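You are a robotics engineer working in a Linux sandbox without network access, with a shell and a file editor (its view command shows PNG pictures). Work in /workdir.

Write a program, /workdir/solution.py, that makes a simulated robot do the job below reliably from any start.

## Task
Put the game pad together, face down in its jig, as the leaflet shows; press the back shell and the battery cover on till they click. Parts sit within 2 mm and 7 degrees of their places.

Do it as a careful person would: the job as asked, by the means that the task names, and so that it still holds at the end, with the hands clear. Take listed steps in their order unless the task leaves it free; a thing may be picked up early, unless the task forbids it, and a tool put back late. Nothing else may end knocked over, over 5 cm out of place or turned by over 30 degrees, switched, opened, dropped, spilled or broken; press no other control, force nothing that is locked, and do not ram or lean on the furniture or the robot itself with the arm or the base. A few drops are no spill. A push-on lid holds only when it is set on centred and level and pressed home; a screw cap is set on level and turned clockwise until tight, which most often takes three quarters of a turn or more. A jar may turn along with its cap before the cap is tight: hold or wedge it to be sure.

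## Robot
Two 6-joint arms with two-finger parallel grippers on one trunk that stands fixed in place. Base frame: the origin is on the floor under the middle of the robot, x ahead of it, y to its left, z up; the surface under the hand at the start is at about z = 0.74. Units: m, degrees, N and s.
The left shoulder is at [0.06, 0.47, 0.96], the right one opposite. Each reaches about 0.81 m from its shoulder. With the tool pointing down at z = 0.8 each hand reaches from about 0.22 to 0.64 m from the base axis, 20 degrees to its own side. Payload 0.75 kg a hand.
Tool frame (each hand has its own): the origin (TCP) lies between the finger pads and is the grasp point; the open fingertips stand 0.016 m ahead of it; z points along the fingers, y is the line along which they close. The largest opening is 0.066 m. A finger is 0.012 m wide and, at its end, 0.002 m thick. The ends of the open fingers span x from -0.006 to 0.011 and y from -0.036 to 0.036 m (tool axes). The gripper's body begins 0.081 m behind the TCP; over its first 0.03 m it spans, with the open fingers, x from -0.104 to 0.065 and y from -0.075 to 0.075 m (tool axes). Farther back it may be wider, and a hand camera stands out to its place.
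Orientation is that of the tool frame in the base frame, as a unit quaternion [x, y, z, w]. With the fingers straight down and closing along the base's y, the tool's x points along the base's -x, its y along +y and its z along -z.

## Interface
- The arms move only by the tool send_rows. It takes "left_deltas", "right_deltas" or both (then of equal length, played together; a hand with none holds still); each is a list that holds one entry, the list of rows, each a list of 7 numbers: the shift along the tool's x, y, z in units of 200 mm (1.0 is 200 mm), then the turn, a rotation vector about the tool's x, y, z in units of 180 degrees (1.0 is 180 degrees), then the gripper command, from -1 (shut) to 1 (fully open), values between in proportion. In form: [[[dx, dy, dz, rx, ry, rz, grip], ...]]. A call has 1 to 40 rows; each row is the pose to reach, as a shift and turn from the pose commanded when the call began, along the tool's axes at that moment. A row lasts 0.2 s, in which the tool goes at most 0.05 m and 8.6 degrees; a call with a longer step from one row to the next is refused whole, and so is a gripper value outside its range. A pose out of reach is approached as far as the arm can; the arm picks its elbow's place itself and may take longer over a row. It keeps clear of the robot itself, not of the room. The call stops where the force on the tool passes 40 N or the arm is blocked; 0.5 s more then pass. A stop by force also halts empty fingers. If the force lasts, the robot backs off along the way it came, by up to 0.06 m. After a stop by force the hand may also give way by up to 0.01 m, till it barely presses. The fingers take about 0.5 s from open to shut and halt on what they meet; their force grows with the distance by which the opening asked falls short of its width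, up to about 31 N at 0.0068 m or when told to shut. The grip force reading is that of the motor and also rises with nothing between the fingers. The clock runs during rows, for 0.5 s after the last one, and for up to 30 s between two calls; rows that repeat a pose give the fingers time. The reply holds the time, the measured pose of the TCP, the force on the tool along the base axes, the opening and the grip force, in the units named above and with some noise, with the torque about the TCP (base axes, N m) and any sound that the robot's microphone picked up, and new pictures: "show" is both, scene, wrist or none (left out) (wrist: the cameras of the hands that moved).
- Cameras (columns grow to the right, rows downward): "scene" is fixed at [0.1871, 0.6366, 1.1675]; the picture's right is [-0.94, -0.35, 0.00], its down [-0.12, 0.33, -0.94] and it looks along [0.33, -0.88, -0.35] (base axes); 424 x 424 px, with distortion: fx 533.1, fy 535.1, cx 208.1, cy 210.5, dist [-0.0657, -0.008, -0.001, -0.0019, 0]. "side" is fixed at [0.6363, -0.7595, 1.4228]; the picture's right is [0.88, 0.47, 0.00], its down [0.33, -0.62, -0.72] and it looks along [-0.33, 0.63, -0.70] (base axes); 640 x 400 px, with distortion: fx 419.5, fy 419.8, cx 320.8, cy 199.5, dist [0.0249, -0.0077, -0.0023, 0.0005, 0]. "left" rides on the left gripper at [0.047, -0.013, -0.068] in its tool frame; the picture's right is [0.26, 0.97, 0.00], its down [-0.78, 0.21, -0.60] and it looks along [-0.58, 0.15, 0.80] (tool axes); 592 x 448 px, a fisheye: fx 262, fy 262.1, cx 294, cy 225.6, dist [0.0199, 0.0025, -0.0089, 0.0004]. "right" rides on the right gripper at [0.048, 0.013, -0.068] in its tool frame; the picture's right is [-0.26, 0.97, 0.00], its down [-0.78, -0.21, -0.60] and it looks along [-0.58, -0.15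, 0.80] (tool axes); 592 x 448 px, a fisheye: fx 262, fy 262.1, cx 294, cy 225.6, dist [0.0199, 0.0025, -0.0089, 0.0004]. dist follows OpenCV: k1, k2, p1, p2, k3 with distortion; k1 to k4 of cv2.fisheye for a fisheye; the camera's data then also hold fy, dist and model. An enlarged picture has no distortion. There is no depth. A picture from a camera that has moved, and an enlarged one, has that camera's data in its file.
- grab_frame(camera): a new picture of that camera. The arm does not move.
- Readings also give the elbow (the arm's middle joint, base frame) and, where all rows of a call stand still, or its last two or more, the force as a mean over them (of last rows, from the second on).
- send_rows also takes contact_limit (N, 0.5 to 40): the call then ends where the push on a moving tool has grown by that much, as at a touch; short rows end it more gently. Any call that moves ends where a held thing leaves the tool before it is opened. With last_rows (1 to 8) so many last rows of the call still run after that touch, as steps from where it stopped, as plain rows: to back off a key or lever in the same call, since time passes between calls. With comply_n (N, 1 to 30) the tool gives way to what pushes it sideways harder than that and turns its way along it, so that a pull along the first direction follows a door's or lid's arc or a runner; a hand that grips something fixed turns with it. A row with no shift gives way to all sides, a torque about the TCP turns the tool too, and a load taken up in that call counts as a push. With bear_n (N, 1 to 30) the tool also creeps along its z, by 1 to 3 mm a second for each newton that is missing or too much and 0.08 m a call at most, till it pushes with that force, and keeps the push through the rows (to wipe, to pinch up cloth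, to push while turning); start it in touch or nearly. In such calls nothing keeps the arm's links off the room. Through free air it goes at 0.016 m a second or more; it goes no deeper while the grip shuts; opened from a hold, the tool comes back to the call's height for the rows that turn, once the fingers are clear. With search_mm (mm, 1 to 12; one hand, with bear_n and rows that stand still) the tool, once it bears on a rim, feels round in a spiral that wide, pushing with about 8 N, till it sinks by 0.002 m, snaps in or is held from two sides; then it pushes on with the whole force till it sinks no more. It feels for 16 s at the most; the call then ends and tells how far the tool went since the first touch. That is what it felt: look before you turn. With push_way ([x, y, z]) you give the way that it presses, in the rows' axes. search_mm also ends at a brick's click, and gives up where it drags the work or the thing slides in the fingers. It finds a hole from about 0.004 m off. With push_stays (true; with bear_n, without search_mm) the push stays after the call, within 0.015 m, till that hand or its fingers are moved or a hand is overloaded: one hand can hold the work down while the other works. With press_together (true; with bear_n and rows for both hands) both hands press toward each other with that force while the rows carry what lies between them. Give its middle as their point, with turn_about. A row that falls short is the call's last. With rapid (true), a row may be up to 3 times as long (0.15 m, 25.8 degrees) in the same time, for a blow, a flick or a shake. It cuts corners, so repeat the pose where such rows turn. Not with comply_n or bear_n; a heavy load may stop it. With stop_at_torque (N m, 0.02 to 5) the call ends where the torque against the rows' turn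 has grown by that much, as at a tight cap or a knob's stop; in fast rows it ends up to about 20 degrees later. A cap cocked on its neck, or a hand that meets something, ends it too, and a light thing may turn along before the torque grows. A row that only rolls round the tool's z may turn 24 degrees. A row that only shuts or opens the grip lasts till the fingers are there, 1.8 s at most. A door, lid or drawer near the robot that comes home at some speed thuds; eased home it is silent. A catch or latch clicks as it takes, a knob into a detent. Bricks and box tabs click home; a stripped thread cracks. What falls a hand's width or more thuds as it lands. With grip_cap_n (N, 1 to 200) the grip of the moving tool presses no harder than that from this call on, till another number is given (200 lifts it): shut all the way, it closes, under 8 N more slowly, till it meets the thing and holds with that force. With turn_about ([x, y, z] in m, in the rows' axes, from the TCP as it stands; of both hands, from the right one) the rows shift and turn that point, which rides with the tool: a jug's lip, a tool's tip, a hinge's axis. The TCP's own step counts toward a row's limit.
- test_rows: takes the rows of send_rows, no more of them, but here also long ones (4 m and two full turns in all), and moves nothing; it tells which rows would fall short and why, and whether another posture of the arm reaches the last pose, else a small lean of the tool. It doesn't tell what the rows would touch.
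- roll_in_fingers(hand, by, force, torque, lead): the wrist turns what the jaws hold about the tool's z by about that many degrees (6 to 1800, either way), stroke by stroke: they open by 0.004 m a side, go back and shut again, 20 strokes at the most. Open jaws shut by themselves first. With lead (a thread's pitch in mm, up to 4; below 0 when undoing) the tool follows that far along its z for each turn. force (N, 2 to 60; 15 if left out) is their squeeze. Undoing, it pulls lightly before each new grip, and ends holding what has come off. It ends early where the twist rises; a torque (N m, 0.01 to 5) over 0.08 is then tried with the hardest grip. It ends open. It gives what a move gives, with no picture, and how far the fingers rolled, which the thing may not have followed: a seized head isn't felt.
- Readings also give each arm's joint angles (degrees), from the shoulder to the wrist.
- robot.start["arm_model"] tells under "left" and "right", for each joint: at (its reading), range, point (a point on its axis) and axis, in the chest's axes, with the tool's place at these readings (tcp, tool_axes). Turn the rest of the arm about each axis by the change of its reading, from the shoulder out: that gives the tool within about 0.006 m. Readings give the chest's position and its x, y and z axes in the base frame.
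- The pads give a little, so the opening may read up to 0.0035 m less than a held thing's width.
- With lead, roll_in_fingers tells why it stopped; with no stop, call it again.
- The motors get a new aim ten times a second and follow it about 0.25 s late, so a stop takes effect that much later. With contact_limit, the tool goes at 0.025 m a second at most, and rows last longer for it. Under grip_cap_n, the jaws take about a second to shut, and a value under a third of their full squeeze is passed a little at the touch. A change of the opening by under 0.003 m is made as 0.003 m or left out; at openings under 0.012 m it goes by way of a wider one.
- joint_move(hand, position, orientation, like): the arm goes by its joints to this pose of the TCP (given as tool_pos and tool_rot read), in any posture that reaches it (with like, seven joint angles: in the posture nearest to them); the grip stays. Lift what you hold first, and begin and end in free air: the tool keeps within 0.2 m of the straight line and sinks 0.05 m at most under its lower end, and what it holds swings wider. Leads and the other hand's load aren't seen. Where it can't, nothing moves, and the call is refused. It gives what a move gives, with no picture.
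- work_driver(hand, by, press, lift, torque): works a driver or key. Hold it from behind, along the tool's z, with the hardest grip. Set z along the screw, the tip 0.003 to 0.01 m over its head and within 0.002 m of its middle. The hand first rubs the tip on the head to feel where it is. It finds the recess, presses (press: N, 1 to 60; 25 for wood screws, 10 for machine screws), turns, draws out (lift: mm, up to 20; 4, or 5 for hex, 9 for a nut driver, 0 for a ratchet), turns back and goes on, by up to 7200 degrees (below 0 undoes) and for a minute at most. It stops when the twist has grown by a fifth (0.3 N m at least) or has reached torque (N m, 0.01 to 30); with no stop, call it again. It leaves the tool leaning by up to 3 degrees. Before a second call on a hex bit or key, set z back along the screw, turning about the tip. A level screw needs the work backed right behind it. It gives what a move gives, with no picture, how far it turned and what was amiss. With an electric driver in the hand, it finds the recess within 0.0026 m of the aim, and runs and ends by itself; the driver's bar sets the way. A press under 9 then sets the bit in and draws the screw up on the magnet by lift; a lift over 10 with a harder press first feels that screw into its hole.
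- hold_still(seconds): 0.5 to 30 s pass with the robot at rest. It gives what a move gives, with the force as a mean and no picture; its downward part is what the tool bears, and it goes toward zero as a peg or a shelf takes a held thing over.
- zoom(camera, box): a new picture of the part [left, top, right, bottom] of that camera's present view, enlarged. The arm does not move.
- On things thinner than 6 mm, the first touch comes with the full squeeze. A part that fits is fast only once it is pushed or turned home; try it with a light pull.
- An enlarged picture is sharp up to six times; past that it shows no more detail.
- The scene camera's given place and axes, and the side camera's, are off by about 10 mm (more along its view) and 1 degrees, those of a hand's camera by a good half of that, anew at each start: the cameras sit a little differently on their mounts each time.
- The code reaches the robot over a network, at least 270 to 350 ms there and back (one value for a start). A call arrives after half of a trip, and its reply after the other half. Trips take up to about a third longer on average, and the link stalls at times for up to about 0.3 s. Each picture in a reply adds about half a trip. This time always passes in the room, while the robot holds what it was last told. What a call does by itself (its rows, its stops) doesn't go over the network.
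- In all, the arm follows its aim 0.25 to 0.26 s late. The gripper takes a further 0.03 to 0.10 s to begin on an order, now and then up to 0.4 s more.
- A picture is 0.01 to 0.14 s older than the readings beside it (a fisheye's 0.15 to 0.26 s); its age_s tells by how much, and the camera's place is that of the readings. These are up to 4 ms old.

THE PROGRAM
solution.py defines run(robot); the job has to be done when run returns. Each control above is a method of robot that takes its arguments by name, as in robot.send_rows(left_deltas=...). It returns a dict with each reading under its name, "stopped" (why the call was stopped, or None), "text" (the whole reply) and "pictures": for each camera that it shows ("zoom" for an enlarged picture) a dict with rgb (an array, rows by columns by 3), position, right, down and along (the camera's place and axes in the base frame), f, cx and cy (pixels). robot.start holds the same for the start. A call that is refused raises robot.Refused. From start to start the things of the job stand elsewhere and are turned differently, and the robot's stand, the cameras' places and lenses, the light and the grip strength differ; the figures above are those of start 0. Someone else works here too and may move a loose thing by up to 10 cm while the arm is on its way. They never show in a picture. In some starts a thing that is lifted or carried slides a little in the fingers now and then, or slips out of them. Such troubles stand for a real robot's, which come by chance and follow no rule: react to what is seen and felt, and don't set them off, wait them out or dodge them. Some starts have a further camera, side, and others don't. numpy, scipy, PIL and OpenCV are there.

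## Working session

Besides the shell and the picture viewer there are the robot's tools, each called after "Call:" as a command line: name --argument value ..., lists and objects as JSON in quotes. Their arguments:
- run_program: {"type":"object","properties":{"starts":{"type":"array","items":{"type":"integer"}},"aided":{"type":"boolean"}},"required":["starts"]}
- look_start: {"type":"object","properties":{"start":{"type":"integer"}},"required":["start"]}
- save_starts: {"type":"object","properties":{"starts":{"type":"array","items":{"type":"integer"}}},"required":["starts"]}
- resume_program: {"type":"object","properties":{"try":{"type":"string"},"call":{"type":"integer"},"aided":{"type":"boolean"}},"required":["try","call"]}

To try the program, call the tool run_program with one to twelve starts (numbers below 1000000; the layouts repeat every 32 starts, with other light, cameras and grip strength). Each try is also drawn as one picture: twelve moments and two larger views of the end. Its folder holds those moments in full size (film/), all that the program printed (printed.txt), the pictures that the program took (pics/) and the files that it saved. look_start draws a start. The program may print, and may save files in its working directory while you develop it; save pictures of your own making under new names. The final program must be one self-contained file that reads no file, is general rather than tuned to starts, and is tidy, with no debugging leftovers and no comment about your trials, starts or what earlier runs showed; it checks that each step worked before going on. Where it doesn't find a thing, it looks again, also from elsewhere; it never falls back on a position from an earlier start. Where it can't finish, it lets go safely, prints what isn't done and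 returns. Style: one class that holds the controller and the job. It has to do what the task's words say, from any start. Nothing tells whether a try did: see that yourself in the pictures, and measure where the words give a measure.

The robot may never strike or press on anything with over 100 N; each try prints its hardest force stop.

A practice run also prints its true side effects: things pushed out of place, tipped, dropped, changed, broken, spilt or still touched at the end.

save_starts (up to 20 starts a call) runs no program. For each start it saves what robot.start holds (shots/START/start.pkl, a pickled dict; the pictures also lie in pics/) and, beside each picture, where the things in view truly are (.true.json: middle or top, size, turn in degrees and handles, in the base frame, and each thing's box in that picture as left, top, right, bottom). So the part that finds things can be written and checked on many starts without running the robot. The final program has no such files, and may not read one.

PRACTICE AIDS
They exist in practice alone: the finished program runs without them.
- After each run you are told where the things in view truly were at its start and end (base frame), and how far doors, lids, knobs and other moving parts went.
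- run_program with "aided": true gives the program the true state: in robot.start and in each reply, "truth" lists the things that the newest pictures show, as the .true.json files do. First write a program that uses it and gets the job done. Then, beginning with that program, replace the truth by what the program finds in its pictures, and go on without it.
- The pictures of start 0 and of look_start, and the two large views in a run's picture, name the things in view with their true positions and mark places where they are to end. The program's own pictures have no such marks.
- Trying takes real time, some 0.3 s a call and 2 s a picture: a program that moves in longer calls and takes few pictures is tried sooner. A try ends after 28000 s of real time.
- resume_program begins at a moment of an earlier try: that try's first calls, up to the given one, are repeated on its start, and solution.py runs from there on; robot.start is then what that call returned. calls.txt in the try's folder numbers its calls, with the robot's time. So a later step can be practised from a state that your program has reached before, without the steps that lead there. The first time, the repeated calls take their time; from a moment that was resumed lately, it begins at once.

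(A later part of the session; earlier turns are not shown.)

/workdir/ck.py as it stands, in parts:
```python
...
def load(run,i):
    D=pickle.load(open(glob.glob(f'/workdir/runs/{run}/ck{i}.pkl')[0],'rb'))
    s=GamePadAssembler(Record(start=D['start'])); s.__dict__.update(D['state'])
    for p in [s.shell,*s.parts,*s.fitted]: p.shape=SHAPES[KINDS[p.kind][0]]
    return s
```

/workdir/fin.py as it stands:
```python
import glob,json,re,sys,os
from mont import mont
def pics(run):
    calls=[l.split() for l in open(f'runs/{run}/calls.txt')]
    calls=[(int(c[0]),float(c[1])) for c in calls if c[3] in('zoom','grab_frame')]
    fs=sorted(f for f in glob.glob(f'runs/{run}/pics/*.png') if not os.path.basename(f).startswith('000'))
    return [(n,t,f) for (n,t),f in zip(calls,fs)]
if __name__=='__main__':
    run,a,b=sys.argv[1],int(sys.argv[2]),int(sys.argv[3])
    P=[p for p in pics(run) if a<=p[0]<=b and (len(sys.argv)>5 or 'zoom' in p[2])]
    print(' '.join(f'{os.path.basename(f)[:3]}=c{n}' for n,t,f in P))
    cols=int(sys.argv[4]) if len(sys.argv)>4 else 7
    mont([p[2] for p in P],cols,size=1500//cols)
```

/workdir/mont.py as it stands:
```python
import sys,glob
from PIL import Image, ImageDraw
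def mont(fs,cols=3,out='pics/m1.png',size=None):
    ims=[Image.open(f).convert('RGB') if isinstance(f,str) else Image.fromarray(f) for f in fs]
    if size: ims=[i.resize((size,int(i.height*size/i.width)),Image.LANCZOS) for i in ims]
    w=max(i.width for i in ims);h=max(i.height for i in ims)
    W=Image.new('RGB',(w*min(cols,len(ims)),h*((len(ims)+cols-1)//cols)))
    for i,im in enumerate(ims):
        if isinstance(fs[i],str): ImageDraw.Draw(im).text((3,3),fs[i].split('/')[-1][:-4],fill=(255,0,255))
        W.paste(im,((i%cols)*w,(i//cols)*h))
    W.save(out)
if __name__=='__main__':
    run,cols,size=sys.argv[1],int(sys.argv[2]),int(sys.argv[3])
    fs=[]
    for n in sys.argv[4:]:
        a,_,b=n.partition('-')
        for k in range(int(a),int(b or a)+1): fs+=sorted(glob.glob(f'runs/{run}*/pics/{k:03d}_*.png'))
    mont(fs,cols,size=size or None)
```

```bash
cd /workdir && cat dev.py | head -150; cat plain.py
```

```text
import sys,pickle,time,os
sys.path.insert(0,'/workdir')
from core import *
import core
np.set_printoptions(linewidth=200,suppress=True,precision=2)
def overlay(s,view,shape,placed,obstacles,txt=''):
    im=(255*(view.rgb/255.)**.75).astype(np.uint8).copy()
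    P,uv,n,ty=s.visible_edges(view,shape,placed,obstacles)
    for u in uv: cv2.circle(im,tuple((u*16).astype(int).tolist()),12,(255,0,0),-1,cv2.LINE_AA,4)
    cv2.putText(im,txt,(4,585),0,.55,(255,0,255),2)
    return im
class Dev(GamePadAssembler):
    def __init__(s,robot):
        s.out=open('log.txt','w'); s.nfit=0; s.fits=[]; s.t=0; os.makedirs('f',exist_ok=True); s.views=[]; s.npic=0
        super().__init__(robot)
    def log(s,*a): print(f'{s.t:6.1f}',*a,file=s.out,flush=True)
    def read(s,arm,reply): s.t=reply['time_s']; s.reply=reply; s.short=reply['text'] if 'out of reach' in reply.get('text','') else getattr(s,'short',''); super().read(arm,reply)
    def photograph(s,arm,points=None):
        v=super().photograph(arm,points); v.n=s.npic; s.npic+=1
        s.views.append(Record(arm=arm.name,q=v.q,opening=v.opening,lens=v.lens,n=v.n)); return v
    def send(s,arm,aims,**o):
        try: r=super().send(arm,aims,**o)
        except Unreachable: s.log('TEXT short',[l for l in s.short.split('\n') if 'out of reach' in l]); raise
        if r['stopped']: s.log('STOP',r['stopped'])
        if 'bear_n' in o: s.log('BEAR',o['bear_n'],r[arm.name+'_ft_force'],r.get(arm.name+'_mean force'),s.hand_pose(arm)[:3,3],'aim',arm.aim[:3,3]-s.forward(arm,arm.q)[0][:3,3])
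        snd=[l for l in r['text'].split('\n') if not l.startswith(('left','right','chest','time_s','stops so far')) and l.strip()]
        if snd: s.log('TEXT',snd)
        return r
    def move(s,arm,*w,**k):
        r=super().move(arm,*w,**k); h=s.hand_pose(arm); d=difference(w[-1],h)
        s.log('  mv',arm.name[0],w[-1][:3,3].round(0),'err',h[:3,3]-w[-1][:3,3],np.degrees(d[3:]),'F',r[arm.name+'_ft_force'],'rch',int(s.reach(arm,h)))
        return r
    def fit(s,view,shape,colour,guess,cov,obstacles=(),turns=(0,)):
        r=super().fit(view,shape,colour,guess,cov,obstacles,turns); d=difference(guess,r.pose)
        name=([k for k,v in SHAPES.items() if v is shape]+['fingers'])[0]
        s.log(f'fit{s.nfit} v{view.n}',name,f'm{r.match:.2f} t{r.tone:.2f}','d',d[:3],np.degrees(d[3:]))
        cv2.imwrite(f'f/{s.nfit:03d}.jpg',overlay(s,view,shape,r.pose,obstacles,f'{s.nfit} {name} m{r.match:.2f} t{r.tone:.2f}')[...,::-1])
        s.fits.append(Record(n=view.n,name=name,colour=colour,guess=guess,cov=cov,obstacles=obstacles,turns=turns,r=r,camera=s.camera_pose(view.arm,view.q))); s.nfit+=1
        return r
    def solve_calibration(s):
        super().solve_calibration()
        res=np.array([difference(s.shell.pose,s.camera_pose(a,q)@x) for a,q,x in s.sightings]); res[:,3:]*=57.3
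        s.log('cal',s.shell.pose[:3,3],'rms',np.sqrt((res**2).mean(0)))
    def dump(s):
        st={k:v for k,v in s.robot.start.items()}
        pickle.dump(dict(start=st,arms=s.arms,views=s.views,fits=s.fits,shell=s.shell,parts=s.parts,table=s.table,clutter=s.clutter,mat=s.mat,extra=getattr(s,'extra',None)),open('dump.pkl','wb'))
def restore(run):
    import glob
    D=pickle.load(open(glob.glob(f'/workdir/runs/{run}*/dump.pkl')[0],'rb'))
    s=GamePadAssembler(Record(start=D['start'])); s.arms=D['arms']; s.shell=D['shell']; s.parts=D['parts']; s.table=D['table']; s.clutter=D['clutter']; s.mat=D.get('mat')
    for v in D['views']: v.arm=s.arms[v.arm=='right']; v.rgb=v.lens['rgb'].astype(np.float32)
    return s,Record(**D)
def fmt(p):
    return f'[{p[0,3]:.1f} {p[1,3]:.1f} {p[2,3]:.1f} y{np.degrees(np.arctan2(p[1,0],p[0,0])):.1f} t{np.degrees(np.arccos(min(1,p[2,2]))):.1f}]'
def _plan(s,part,task):
    t=time.time(); p=GamePadAssembler.plan(s,part,task)
    if p is None: s.log('PLAN none',part.kind,fmt(part.pose)); return p
    h=p.grip.hand
    s.log('PLAN',part.kind,fmt(part.pose),p.arm.name,f'c{p.cost:.1f} w{p.grip.width} l{p.grip.level} tilt{180-lean(h):.0f} off',h[:2,3].round(0),'spare '+fmt(p.spare) if p.spare is not None else ''); return p
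Dev.plan=_plan
def _wrap(name,show):
    def f(s,*a,**k):
        r=getattr(GamePadAssembler,name)(s,*a,**k); s.log(name.upper(),*show(s,r,*a)); return r
    setattr(Dev,name,f)
DEG=np.array([1,1,1,57.3,57.3,57.3])
def _held(s,arm,part,margin=5):
    h0=arm.held; r=GamePadAssembler.sight_held(s,arm,part,margin)
    s.log('HELD',r is not None,round(arm.opening,1),'chg',difference(np.eye(4),arm.held@inv(h0))*DEG,fmt(inv(s.shell.pose)@part.pose)); return r
Dev.sight_held=_held
def _creep(s,arm,goal,point,joints,touching=False,stir=0,drift=(0,0)):
    r=GamePadAssembler.creep(s,arm,goal,point,joints,touching,stir,drift); h=s.hand_pose(arm)
    s.log('PROBE' if touching else '  cr',len(joints),apply(h@inv(goal),point)-point,np.degrees(difference(goal,h)[3:]),f'stir{stir} {np.array(drift)}' if stir else ''); return r
Dev.creep=_creep
_wrap('seating',lambda s,r,*a:(False,) if r is None else (True,difference(np.eye(4),r)*DEG))
_wrap('set_grip',lambda s,r,arm,o:(o,'->',arm.opening,s.reply[arm.name+'_grip_force']))
_wrap('insert',lambda s,r,*a:(r is not None,))
_wrap('best_seat',lambda s,r,*a:(None if r is None else fmt(r),))
_wrap('pick_up',lambda s,r,*a:(r,))
_wrap('examine',lambda s,r,p,*t:(r,fmt(p.pose)))
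_wrap('search_pose',lambda s,r,*a:(r.good,fmt(r.pose),round(r.match,2),round(r.support)))
_wrap('unknown_parts',lambda s,r,*a:[p.kind[:8]+str(p.pose[:3,3].round().astype(int))+f'{p.doubt:.1f}' for p in r if p.doubt<3 or len(a[1])==1])
_wrap('lay_down',lambda s,r,*a:())
_wrap('press',lambda s,r,*a:(r.name,a[1]))
class Calls:
    def __init__(s,robot,n=0): s.r=robot; s.n=n; s.start=robot.start; s.Refused=robot.Refused
    def __getattr__(s,k):
        f=getattr(s.r,k)
        def g(**a): s.n+=1; return f(**a)
        return g
STATE=['arms','table','shell','parts','fitted','sightings','clutter','mat','busy']
def checkpoint(s,i):
    pickle.dump(dict(start=s.robot.start,n=s.robot.n,state={k:getattr(s,k) for k in STATE}),open(f'ck{i}.pkl','wb'))
    s.log('=====',i,STEPS[i].kind if i<len(STEPS) else 'end','call',s.robot.n)
def resumed(robot,run,i):
    import glob
    D=pickle.load(open(glob.glob(f'/workdir/runs/{run}*/ck{i}.pkl')[0],'rb'))
    r=Calls(robot,D['n']); r.start=D['start']; s=Dev(r); s.__dict__.update(D['state']); s.t=robot.start['time_s']
    for p in [s.shell,*s.parts,*s.fitted]: p.shape=SHAPES[KINDS[p.kind][0]]
    return s
def full(robot,run=None,first=0,last=12):
    s=resumed(robot,run,first) if run else Dev(Calls(robot))
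    try:
        if not run:
            s.prepare()
            if LEAF: leaflet(s)
        for i in range(first,last):
            checkpoint(s,i); s.install(STEPS[i])
        checkpoint(s,last)
        print('done',s.t)
    except RuntimeError as e: print('FAILED',e,s.t)
    else:
        for a in s.arms: s.withdraw(a)
    finally: s.dump()

LEAF=False
def leaflet(s):
    arm=s.arms[1]; c=s.shell.pose[:3,3]
    s.travel(arm,downward(c+(30,-20,190),0,45),130)
    P=c+np.array([(x,y,z) for y in (-220,180) for x,z in ((185,0),(300,230))])
    v=s.photograph(arm,P); cv2.imwrite('leaf.jpg',v.lens['rgb'][...,::-1])
    P=c+np.array([(x,y,z) for y in (-220,-20) for x,z in ((185,0),(250,130))])
    v=s.photograph(arm,P); cv2.imwrite('leaf2.jpg',v.lens['rgb'][...,::-1])
    P=c+np.array([(x,y,z) for y in (-20,180) for x,z in ((185,0),(250,130))])
    v=s.photograph(arm,P); cv2.imwrite('leaf3.jpg',v.lens['rgb'][...,::-1])

def sabotage(plan):
    """plan: {step index: (share of the way, tilt change, height)}; drops the part once on its way to the seat."""
    done=set()
    def insert(s,arm,part,task):
        i=len(s.fitted)
        if i in plan and i not in done:
            done.add(i); where,tilt,height=plan[i]
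            h=s.hand_pose(arm); seat=s.best_seat(arm,part,task)
            g=s.base_of(task).pose@seat@inv(arm.held)
            if where is not None: h=g.copy(); h[:2,3]=apply(s.shell.pose,np.array([*where,0.]))[:2]
            h[2,3]=s.table+height
            if tilt is not None:
                az,turn=s.bearings(arm,h); h=downward(h[:3,3],np.degrees(az+turn),tilt)
            s.travel(arm,h); arm.grip=min(66,arm.width+12); s.send(arm,[arm.aim]*4); s.set_grip(arm,0); s.log('TEXT dropped',part.kind)
            part.pose=s.hand_pose(arm)@arm.held; part.pose=flat(*part.pose[:3,3],np.degrees(np.arctan2(*part.pose[1::-1,0])))
            return None
        r=GamePadAssembler.insert(s,arm,part,task); s.log('INSERT',r is not None); return r
    Dev.insert=insert

def slip(plan):
    """plan: {step: (share of the carry, extra opening)}; lets the part go while it is carried to the seat."""
    done=set()
    def insert(s,arm,part,task):
        i=len(s.fitted)
        if i in plan and i not in done:
import sys
sys.path.insert(0,'/workdir')
from dev import *
def run(robot):
    full(robot)
```

View /workdir/pics/m1.png

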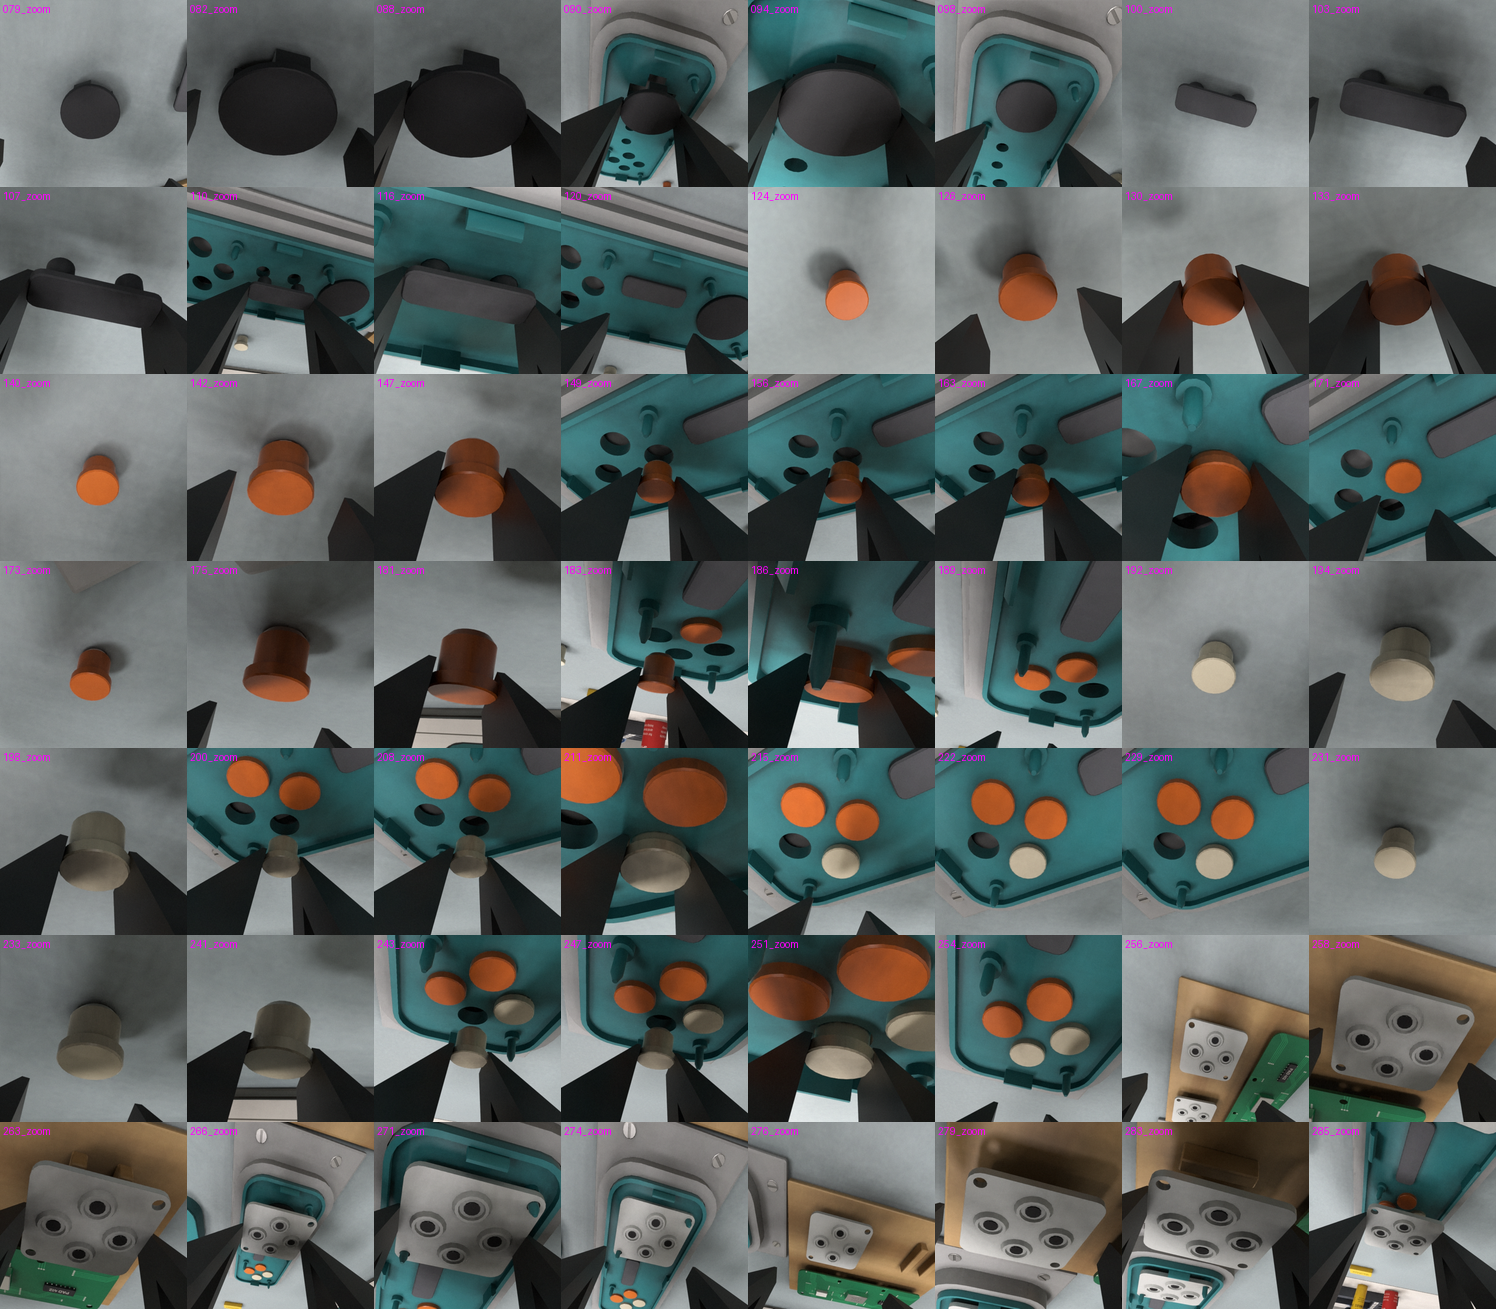

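```bash
cd /workdir && python fin.py 065_start30 243 430 7
```

```text
285=c243 293=c251 297=c254 299=c256 301=c258 305=c262 307=c264 311=c268 314=c271 317=c273 319=c275 324=c280 326=c282 334=c289 337=c292 344=c299 348=c302 350=c304 355=c309 357=c311 364=c317 366=c319 371=c324 373=c326 382=c335 389=c341 394=c346 398=c350 402=c353 404=c355 406=c357 411=c362 413=c364 419=c370 429=c379 433=c383 435=c385 440=c390 444=c393 455=c404 461=c410 467=c416 474=c422
```

View /workdir/pics/m1.png

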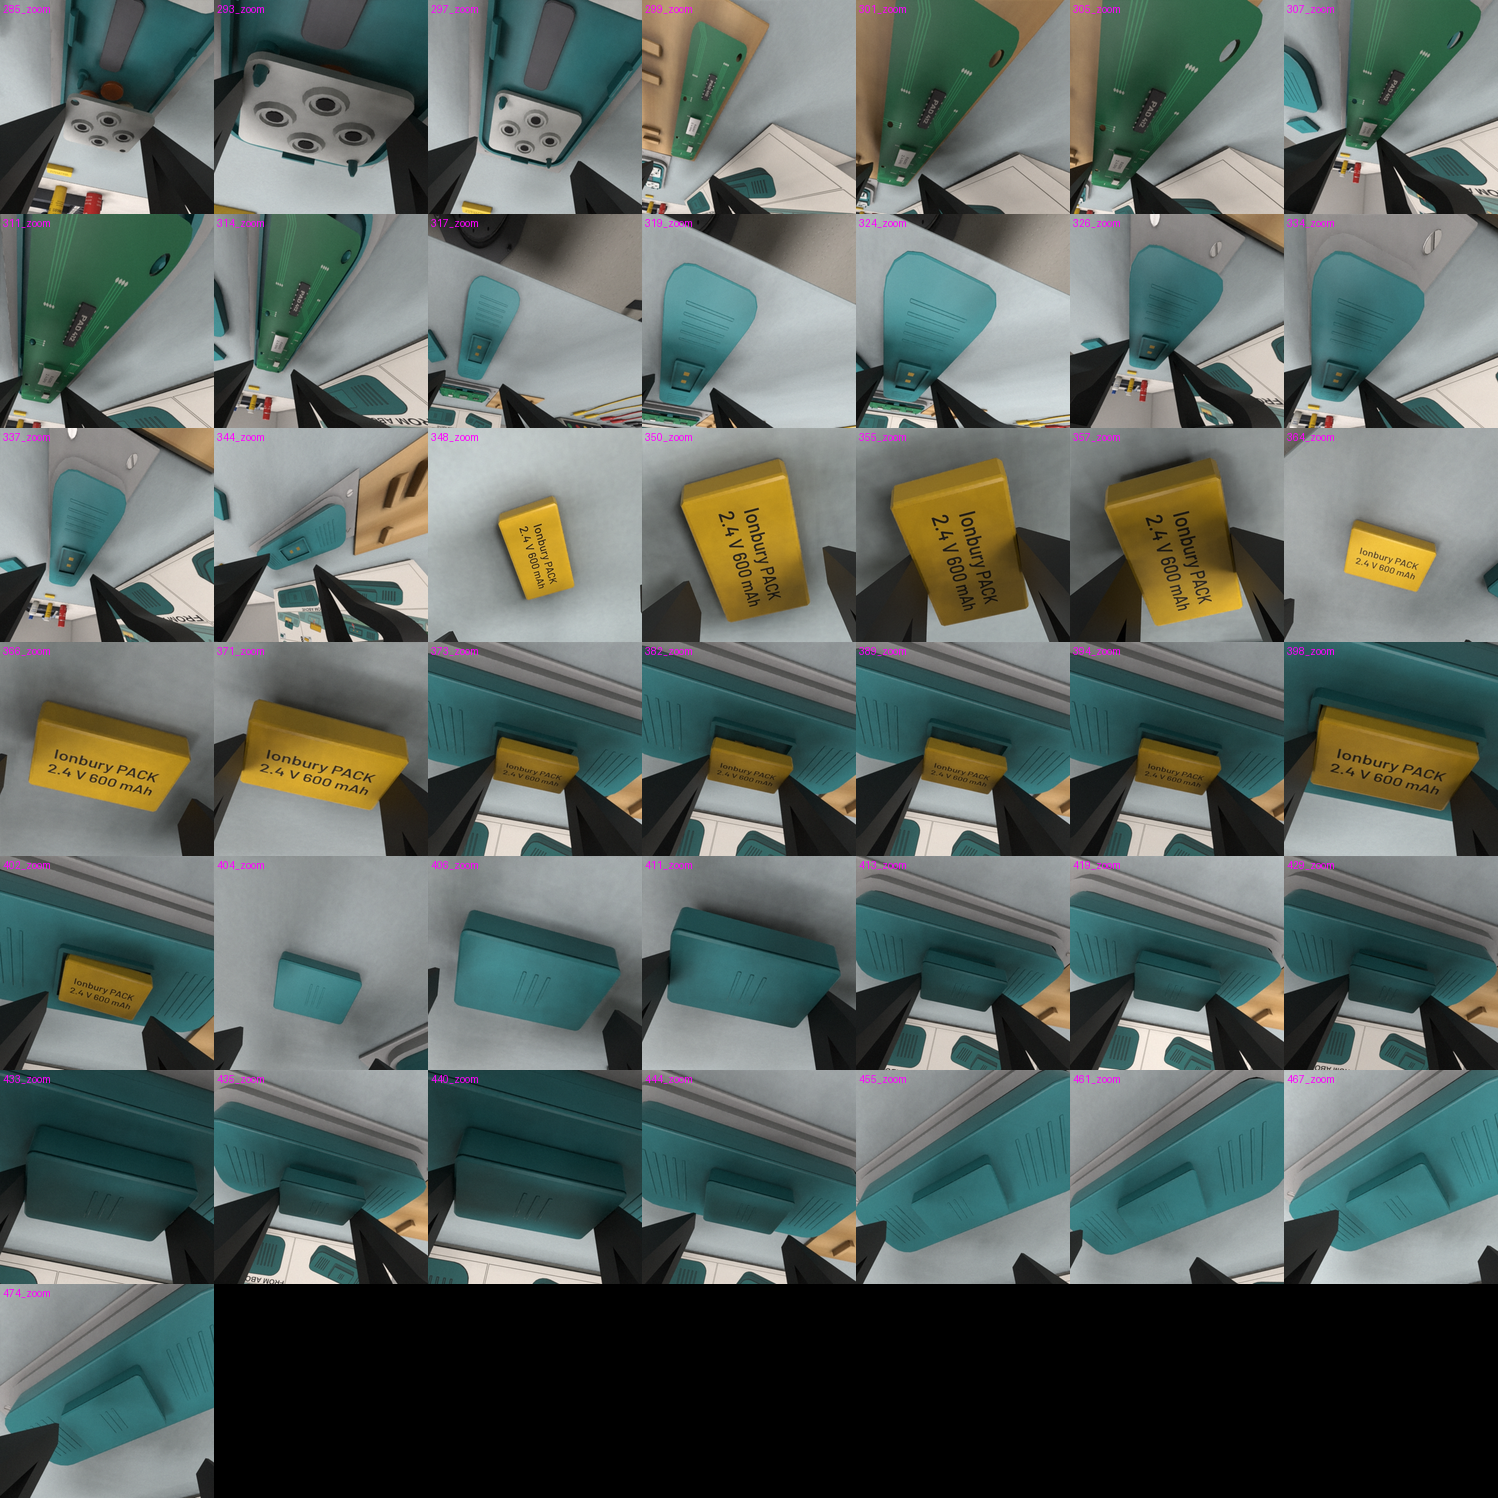

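```bash
cd /workdir && python -c "
from mont import mont
mont([f'runs/065_start30/pics/{n}_zoom.png' for n in ['373','382','389','394','402','413','419','429','435','444','455','474']],4,size=450)
"; sed -n 324,424p runs/065_start30/calls.txt | tr '\n' ';' | sed 's/ s send_rows//g'
```

```text
324 755.4 s zoom;325 760.8;326 761.1 s zoom;327 763.6;328 765.5;329 767.1;330 768.7;331 770.4;332 772.1;333 774.3;334 776.1;335 776.5 s zoom;336 779.2;337 781.1;338 782.9;339 791.5;340 793.3;341 793.6 s zoom;342 796.5;343 798.0;344 806.7;345 808.8;346 809.1 s zoom;347 811.4;348 813.4;349 821.9;350 822.2 s zoom;351 823.9;352 826.5;353 826.8 s zoom;354 832.3;355 832.6 s zoom;356 835.5;357 835.9 s zoom;358 838.6;359 840.4;360 842.0;361 844.2;362 844.5 s zoom;363 851.2;364 851.5 s zoom;365 854.3;366 856.1;367 857.8;368 860.2;369 862.0;370 862.4 s zoom;371 864.5;372 866.3;373 868.2;374 869.8;375 871.6;376 873.3;377 882.1;378 884.0;379 884.3 s zoom;380 887.0;381 895.6;382 897.4;383 897.7 s zoom;384 900.1;385 900.4 s zoom;386 902.5;387 904.3;388 912.9;389 914.7;390 915.0 s zoom;391 916.7;392 919.3;393 919.6 s zoom;394 924.6;395 926.8;396 928.6;397 930.4;398 932.2;399 934.0;400 938.0;401 939.1 s joint_move;402 941.2;403 943.0;404 943.3 s zoom;405 946.0;406 948.3;407 950.5;408 952.4;409 954.1;410 954.4 s zoom;411 957.4;412 959.8;413 961.8;414 963.6;415 965.2;416 965.6 s zoom;417 968.3;418 970.7;419 973.1;420 974.9;421 976.5;422 976.8 s zoom;423 982.5;424 984.5;
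```

View /workdir/pics/m1.png

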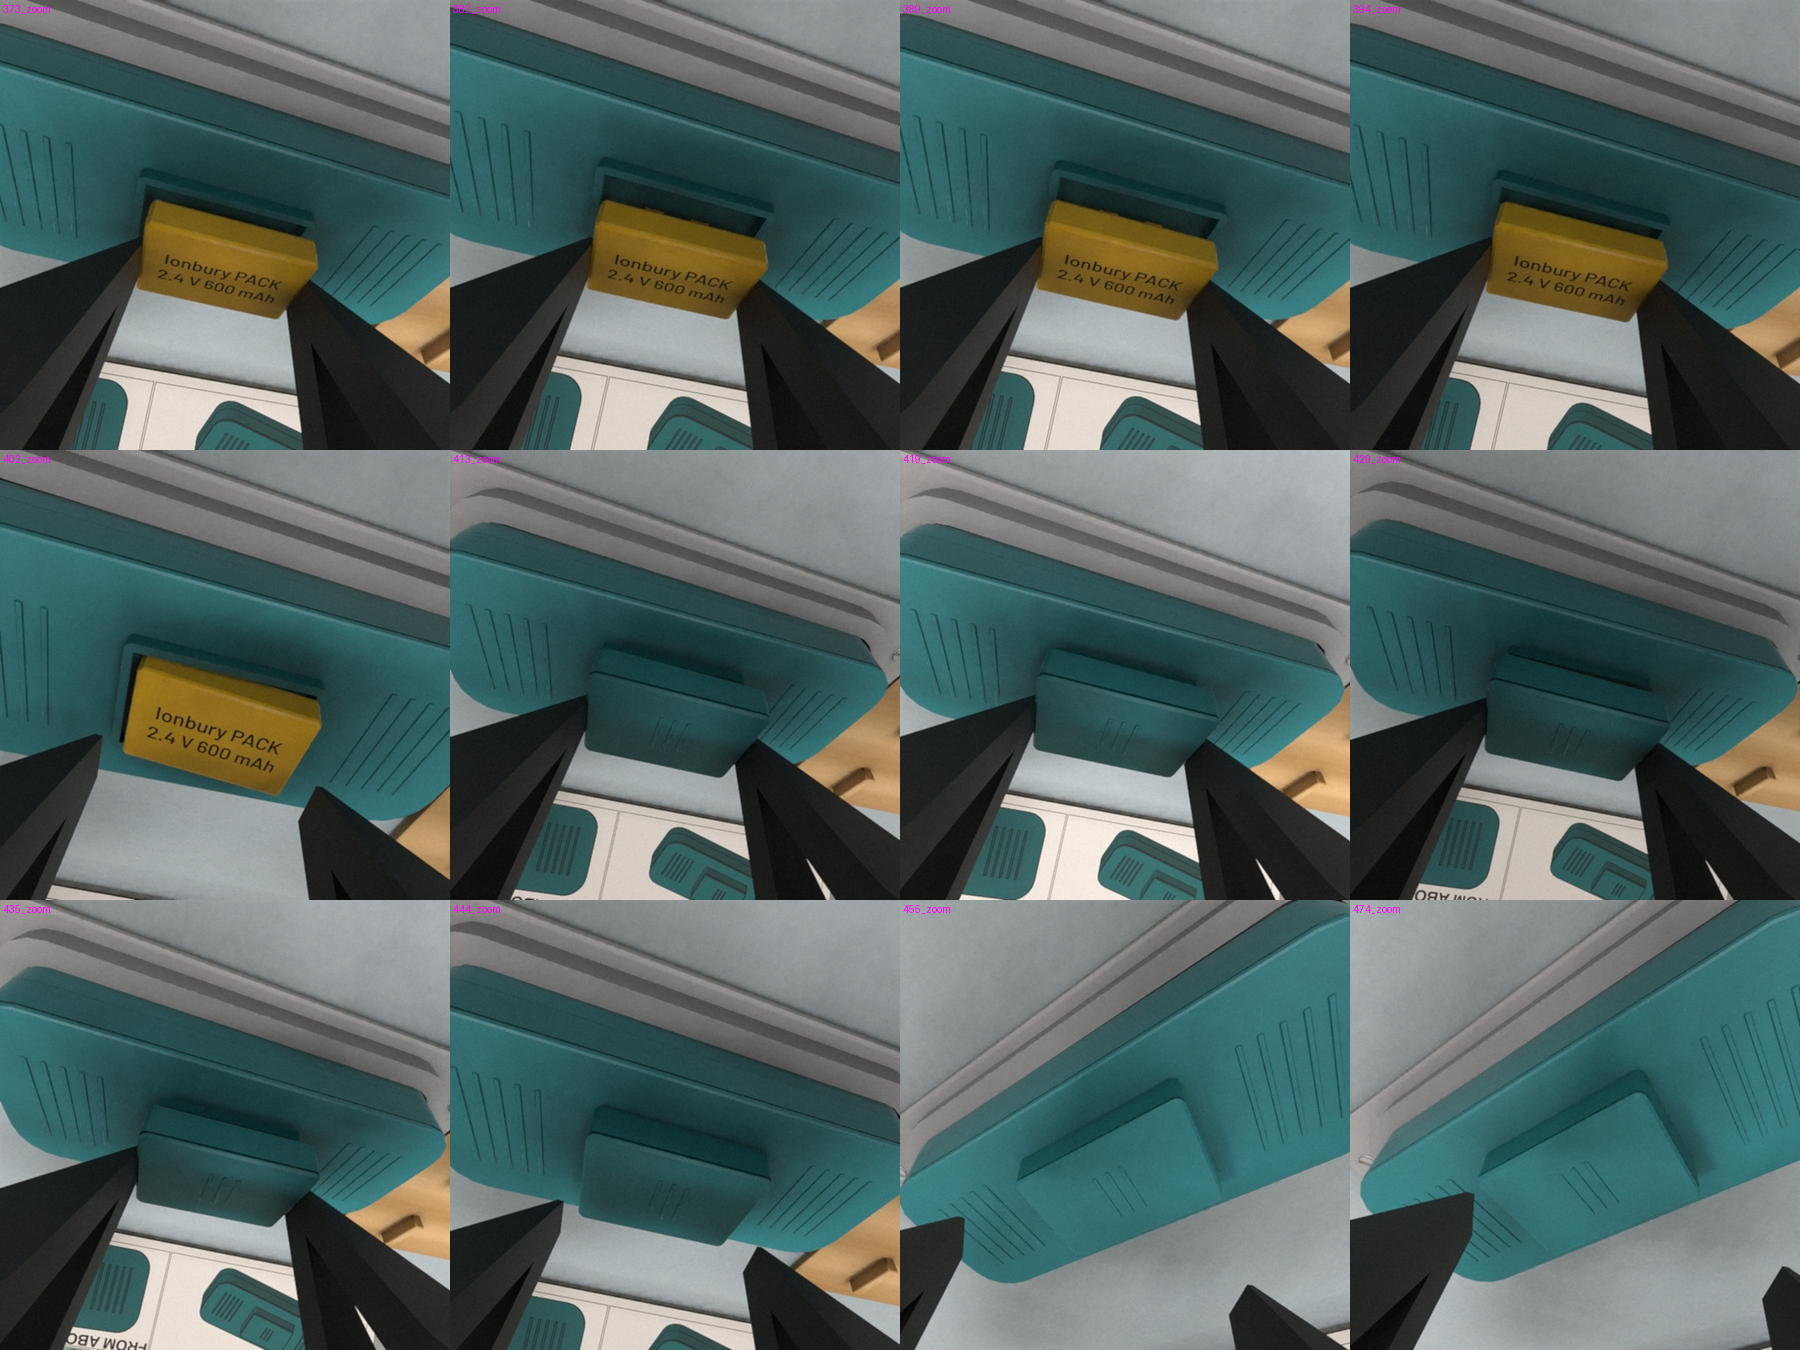

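```bash
cd /workdir && ls shots | head -3; python - <<'E'
import json,glob
f=sorted(glob.glob('shots/*/pics/*scene*.true.json'))[0]
print(f)
d=json.load(open(f))
for t in (d if isinstance(d,list) else d.get('things',d)):
    print(str(t)[:260])
E
```

```text
0
1
10
shots/0/pics/000_scene.true.json
{'name': 'orange pad button', 'centre': [0.443, -0.268, 0.746], 'size': [0.013, 0.013, 0.012], 'yaw': 130.0, 'tilt': 0, 'foot_top_z': [0.74, 0.751], 'box': [251, 233, 259, 241]}
{'name': 'cream pad button', 'centre': [0.396, -0.19, 0.746], 'size': [0.013, 0.013, 0.012], 'yaw': 77.0, 'tilt': 0, 'foot_top_z': [0.74, 0.751], 'box': [265, 254, 272, 262]}
{'name': 'cream pad button', 'centre': [0.342, -0.079, 0.746], 'size': [0.013, 0.013, 0.012], 'yaw': -178.0, 'tilt': 0, 'foot_top_z': [0.74, 0.751], 'box': [280, 287, 288, 297]}
{'name': 'orange pad button', 'centre': [0.392, -0.101, 0.746], 'size': [0.013, 0.013, 0.012], 'yaw': 5.0, 'tilt': 0, 'foot_top_z': [0.74, 0.751], 'box': [253, 276, 261, 286]}
{'name': 'direction key', 'centre': [0.445, -0.337, 0.746], 'size': [0.031, 0.031, 0.012], 'yaw': -120.0, 'tilt': 0, 'foot_top_z': [0.74, 0.751], 'box': [255, 219, 271, 229]}
{'name': 'start key strip', 'centre': [0.298, 0.009, 0.745], 'size': [0.032, 0.011, 0.01], 'yaw': 23.0, 'tilt': 0, 'foot_top_z': [0.74, 0.75], 'box': [289, 322, 312, 333]}
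{'name': 'contact rubber', 'centre': [0.492, 0.122, 0.756], 'size': [0.044, 0.044, 0.004], 'yaw': -117.0, 'tilt': 0, 'foot_top_z': [0.754, 0.758], 'box': [115, 327, 158, 354]}
{'name': 'contact rubber', 'centre': [0.457, 0.054, 0.756], 'size': [0.044, 0.044, 0.004], 'yaw': -117.0, 'tilt': 0, 'foot_top_z': [0.754, 0.758], 'box': [161, 307, 202, 330]}
{'name': 'pad circuit board', 'centre': [0.529, 0.06, 0.758], 'size': [0.132, 0.046, 0.007], 'yaw': -117.0, 'tilt': 0, 'foot_top_z': [0.754, 0.761], 'box': [86, 291, 178, 336]}
{'name': 'battery pack', 'centre': [0.362, -0.416, 0.744], 'size': [0.041, 0.025, 0.009], 'yaw': 24.0, 'tilt': 0, 'foot_top_z': [0.74, 0.749], 'box': [300, 212, 322, 221]}
{'name': 'back shell', 'centre': [0.558, -0.349, 0.749], 'size': [0.146, 0.058, 0.018], 'yaw': 78.0, 'tilt': 0, 'foot_top_z': [0.74, 0.758], 'box': [184, 201, 239, 233]}
{'name': 'battery cover', 'centre': [0.345, -0.277, 0.746], 'size': [0.05, 0.034, 0.012], 'yaw': -60.0, 'tilt': 0, 'foot_top_z': [0.74, 0.752], 'box': [294, 234, 320, 251]}
{'name': 'front shell', 'centre': [0.475, -0.15, 0.759], 'size': [0.146, 0.058, 0.018], 'yaw': -90.0, 'tilt': 0, 'foot_top_z': [0.75, 0.768], 'box': [190, 235, 244, 277]}
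{'name': 'ribbed rest', 'centre': [0.502, 0.074, 0.747], 'size': [0.156, 0.124, 0.014], 'yaw': -117.0, 'tilt': 0, 'foot_top_z': [0.74, 0.754], 'box': [75, 300, 217, 373]}
{'name': 'alcohol bottle', 'centre': [0.375, -0.532, 0.783], 'size': [0.034, 0.034, 0.086], 'yaw': -80.0, 'tilt': 0, 'foot_top_z': [0.74, 0.826], 'box': [307, 163, 323, 202]}
{'name': 'polish bottle', 'centre': [0.3, -0.532, 0.776], 'size': [0.031, 0.031, 0.072], 'yaw': -95.0, 'tilt': 0, 'foot_top_z': [0.74, 0.812], 'box': [340, 172, 356, 205]}
```

```bash
cd /workdir && python fin.py 065_start27 215 420 9
```

```text
257=c216 264=c222 273=c231 277=c234 279=c236 281=c238 286=c243 288=c245 295=c251 297=c253 302=c258 304=c260 311=c266 314=c269 320=c275 326=c281 334=c288 336=c290 340=c293 352=c305 357=c309 359=c311 369=c321 372=c323 377=c328 380=c331 386=c337 388=c339 392=c342 404=c354 408=c357 418=c367 422=c370 427=c375 433=c381 439=c386 441=c388 446=c393 453=c399 456=c402 458=c404 460=c406 465=c411 467=c413 473=c418
```

View /workdir/pics/m1.png

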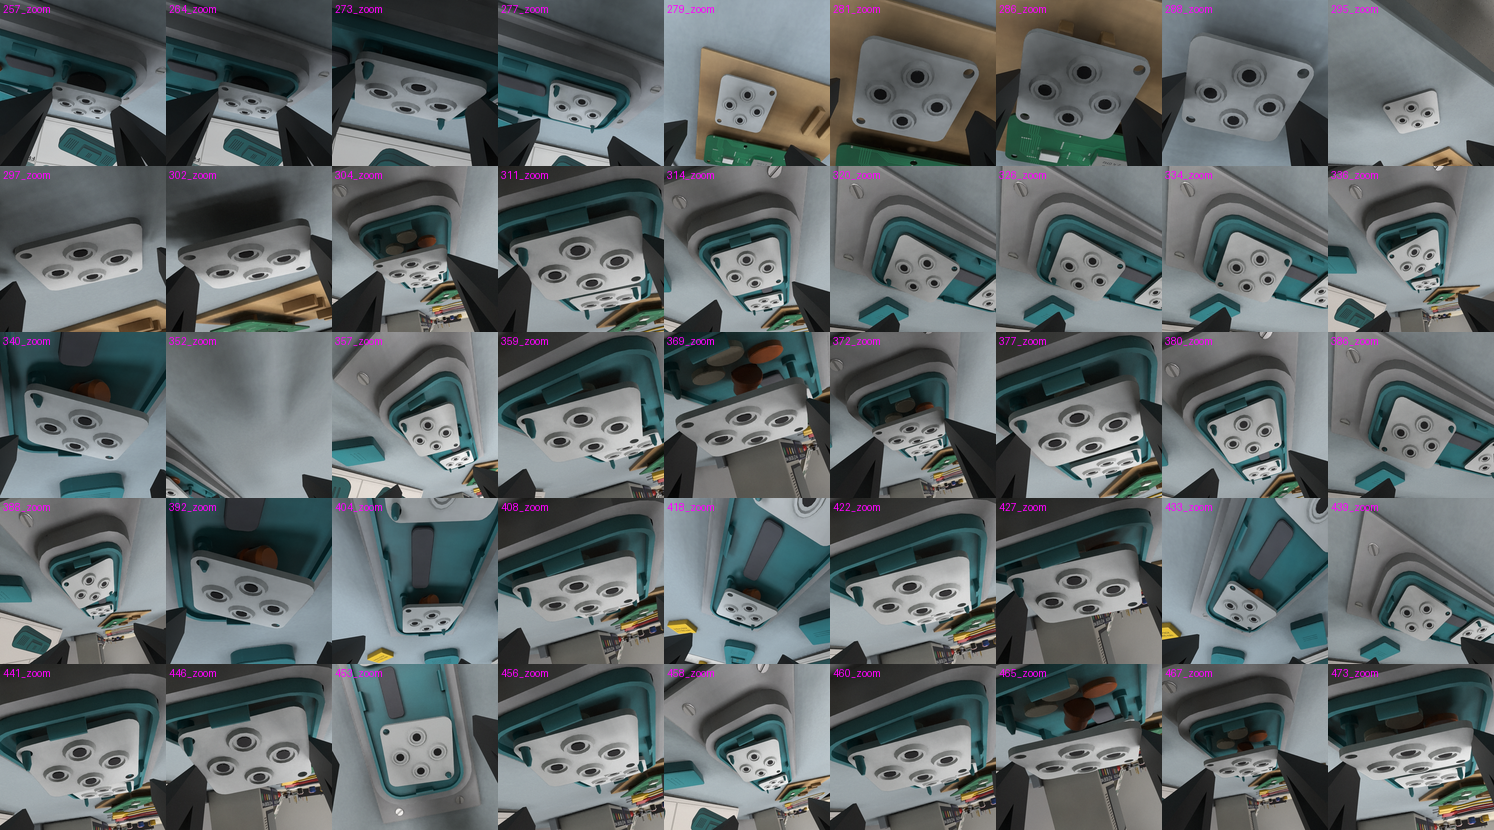

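```bash
cd /workdir && python -c "
from mont import mont
mont([f'runs/065_start27/pics/{n}_zoom.png' for n in ['277','302','304','311','314','320','326','334','336','340','357','369']],4,size=450)
"; sed -n 258,325p runs/065_start27/calls.txt | tr '\n' ';' | sed 's/ s send_rows//g'
```

```text
258 647.0 s zoom;259 653.5;260 653.8 s zoom;261 656.8;262 658.6;263 660.6;264 662.8;265 665.3;266 665.7 s zoom;267 668.6;268 671.3;269 671.6 s zoom;270 677.4;271 679.9;272 682.2;273 684.0;274 685.7;275 686.0 s zoom;276 689.0;277 691.7;278 694.0;279 695.8;280 697.5;281 697.9 s zoom;282 700.8;283 703.4;284 705.7;285 708.0;286 709.9;287 711.5;288 711.9 s zoom;289 717.5;290 717.9 s zoom;291 732.1;292 738.2;293 738.6 s zoom;294 742.0;295 744.0;296 746.7;297 748.6;298 751.4;299 754.3;300 755.4 s joint_move;301 757.0;302 761.0;303 768.7;304 775.4;305 775.8 s zoom;306 782.8;307 783.3 s grab_frame;308 788.5;309 788.8 s zoom;310 803.8;311 804.1 s zoom;312 807.5;313 809.3;314 811.0;315 812.8;316 814.7;317 816.7;318 818.6;319 820.5;320 822.8;321 823.1 s zoom;322 827.1;323 827.5 s zoom;324 830.0;325 831.7;
```

View /workdir/pics/m1.png

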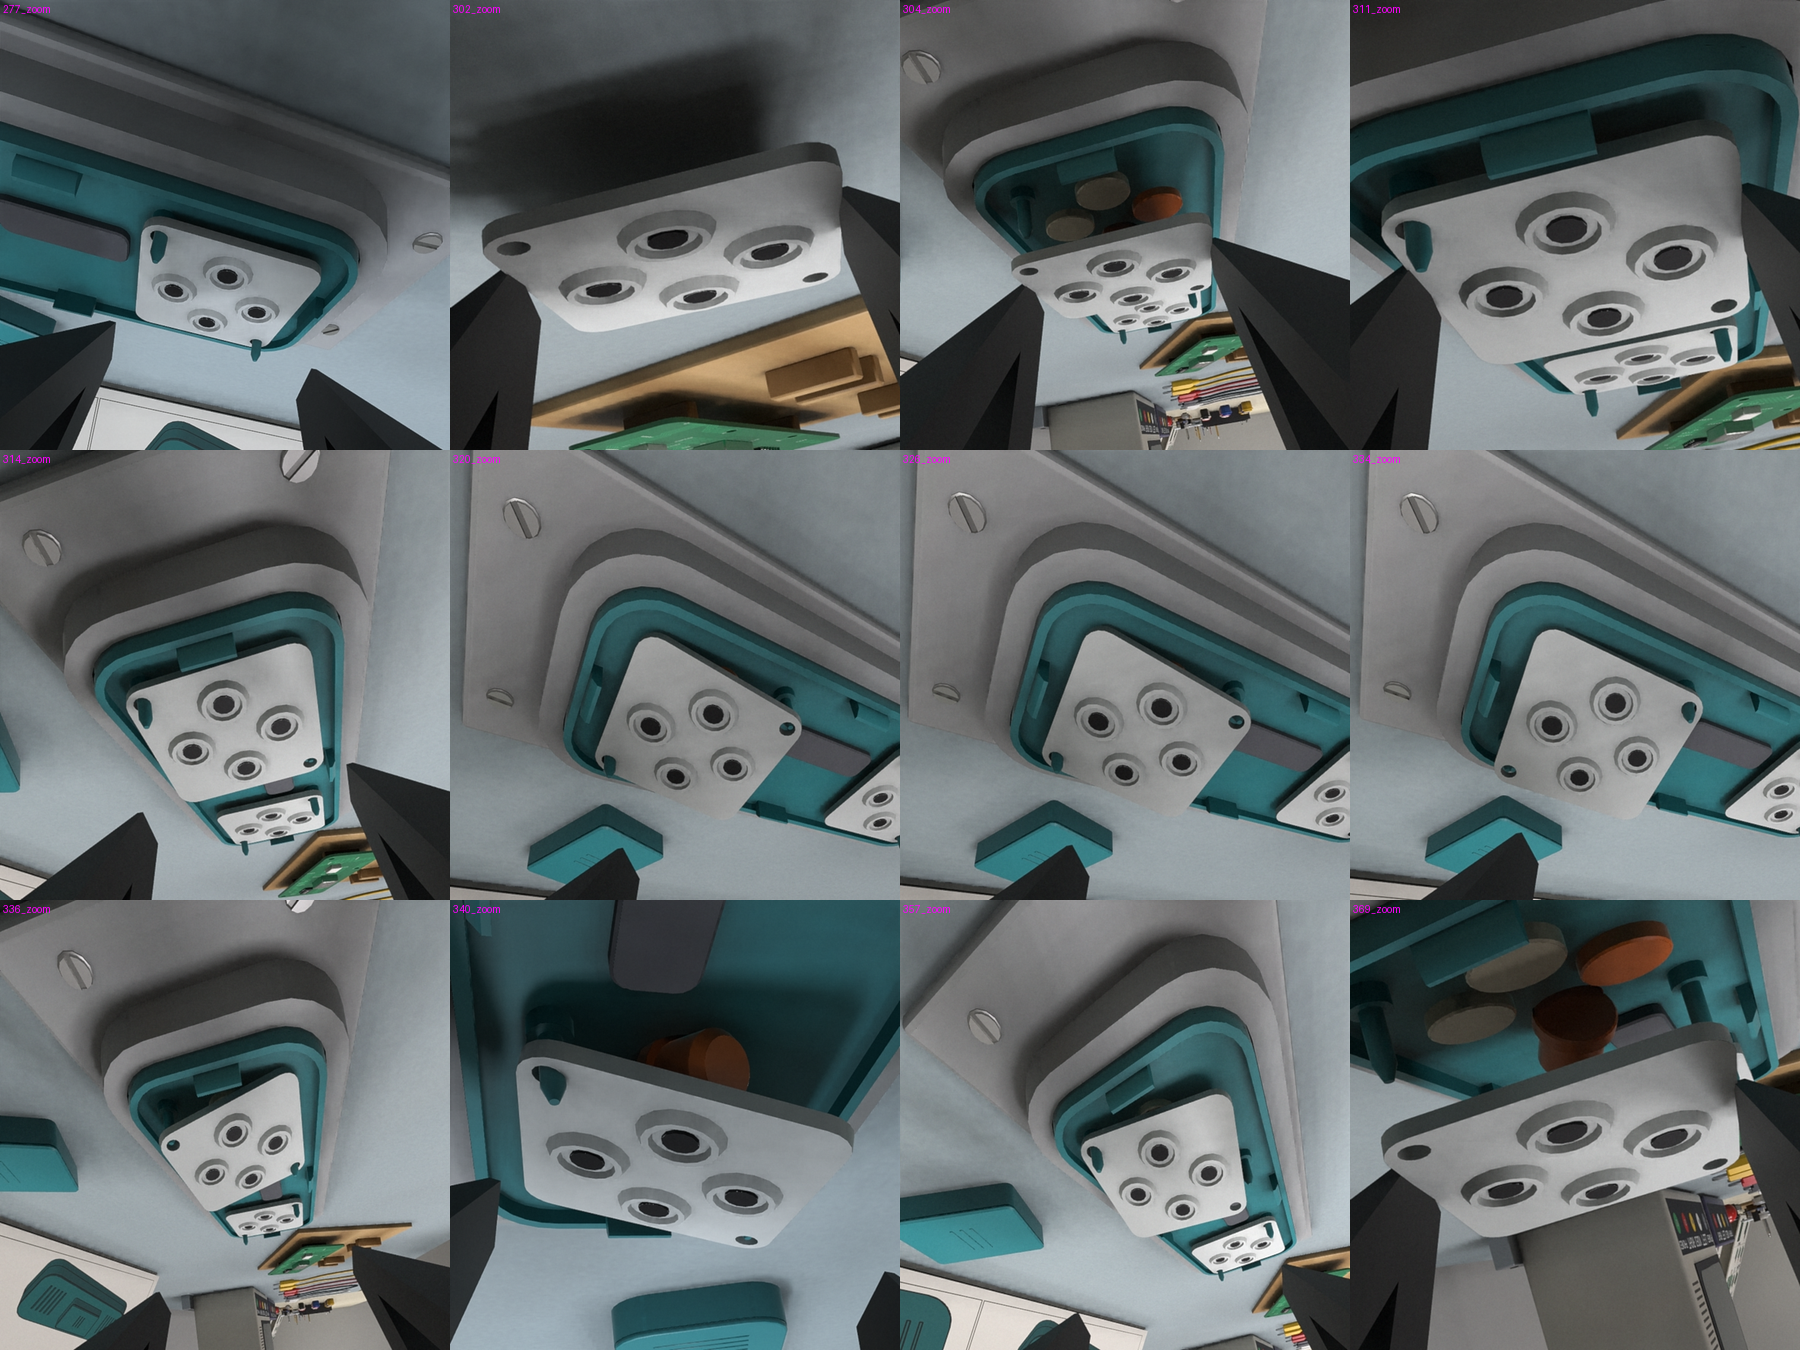

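```bash
cd /workdir && python fin.py 065_start27 100 222 7
```

```text
129=c101 137=c108 140=c111 144=c114 146=c116 153=c122 155=c124 161=c129 167=c134 170=c137 174=c140 176=c142 180=c146 182=c148 187=c152 190=c155 194=c158 196=c160 200=c164 203=c166 208=c171 214=c176 217=c179 219=c181 221=c183 226=c187 228=c189 235=c196 239=c199 242=c202 245=c205 249=c208 254=c213 257=c216 264=c222
```

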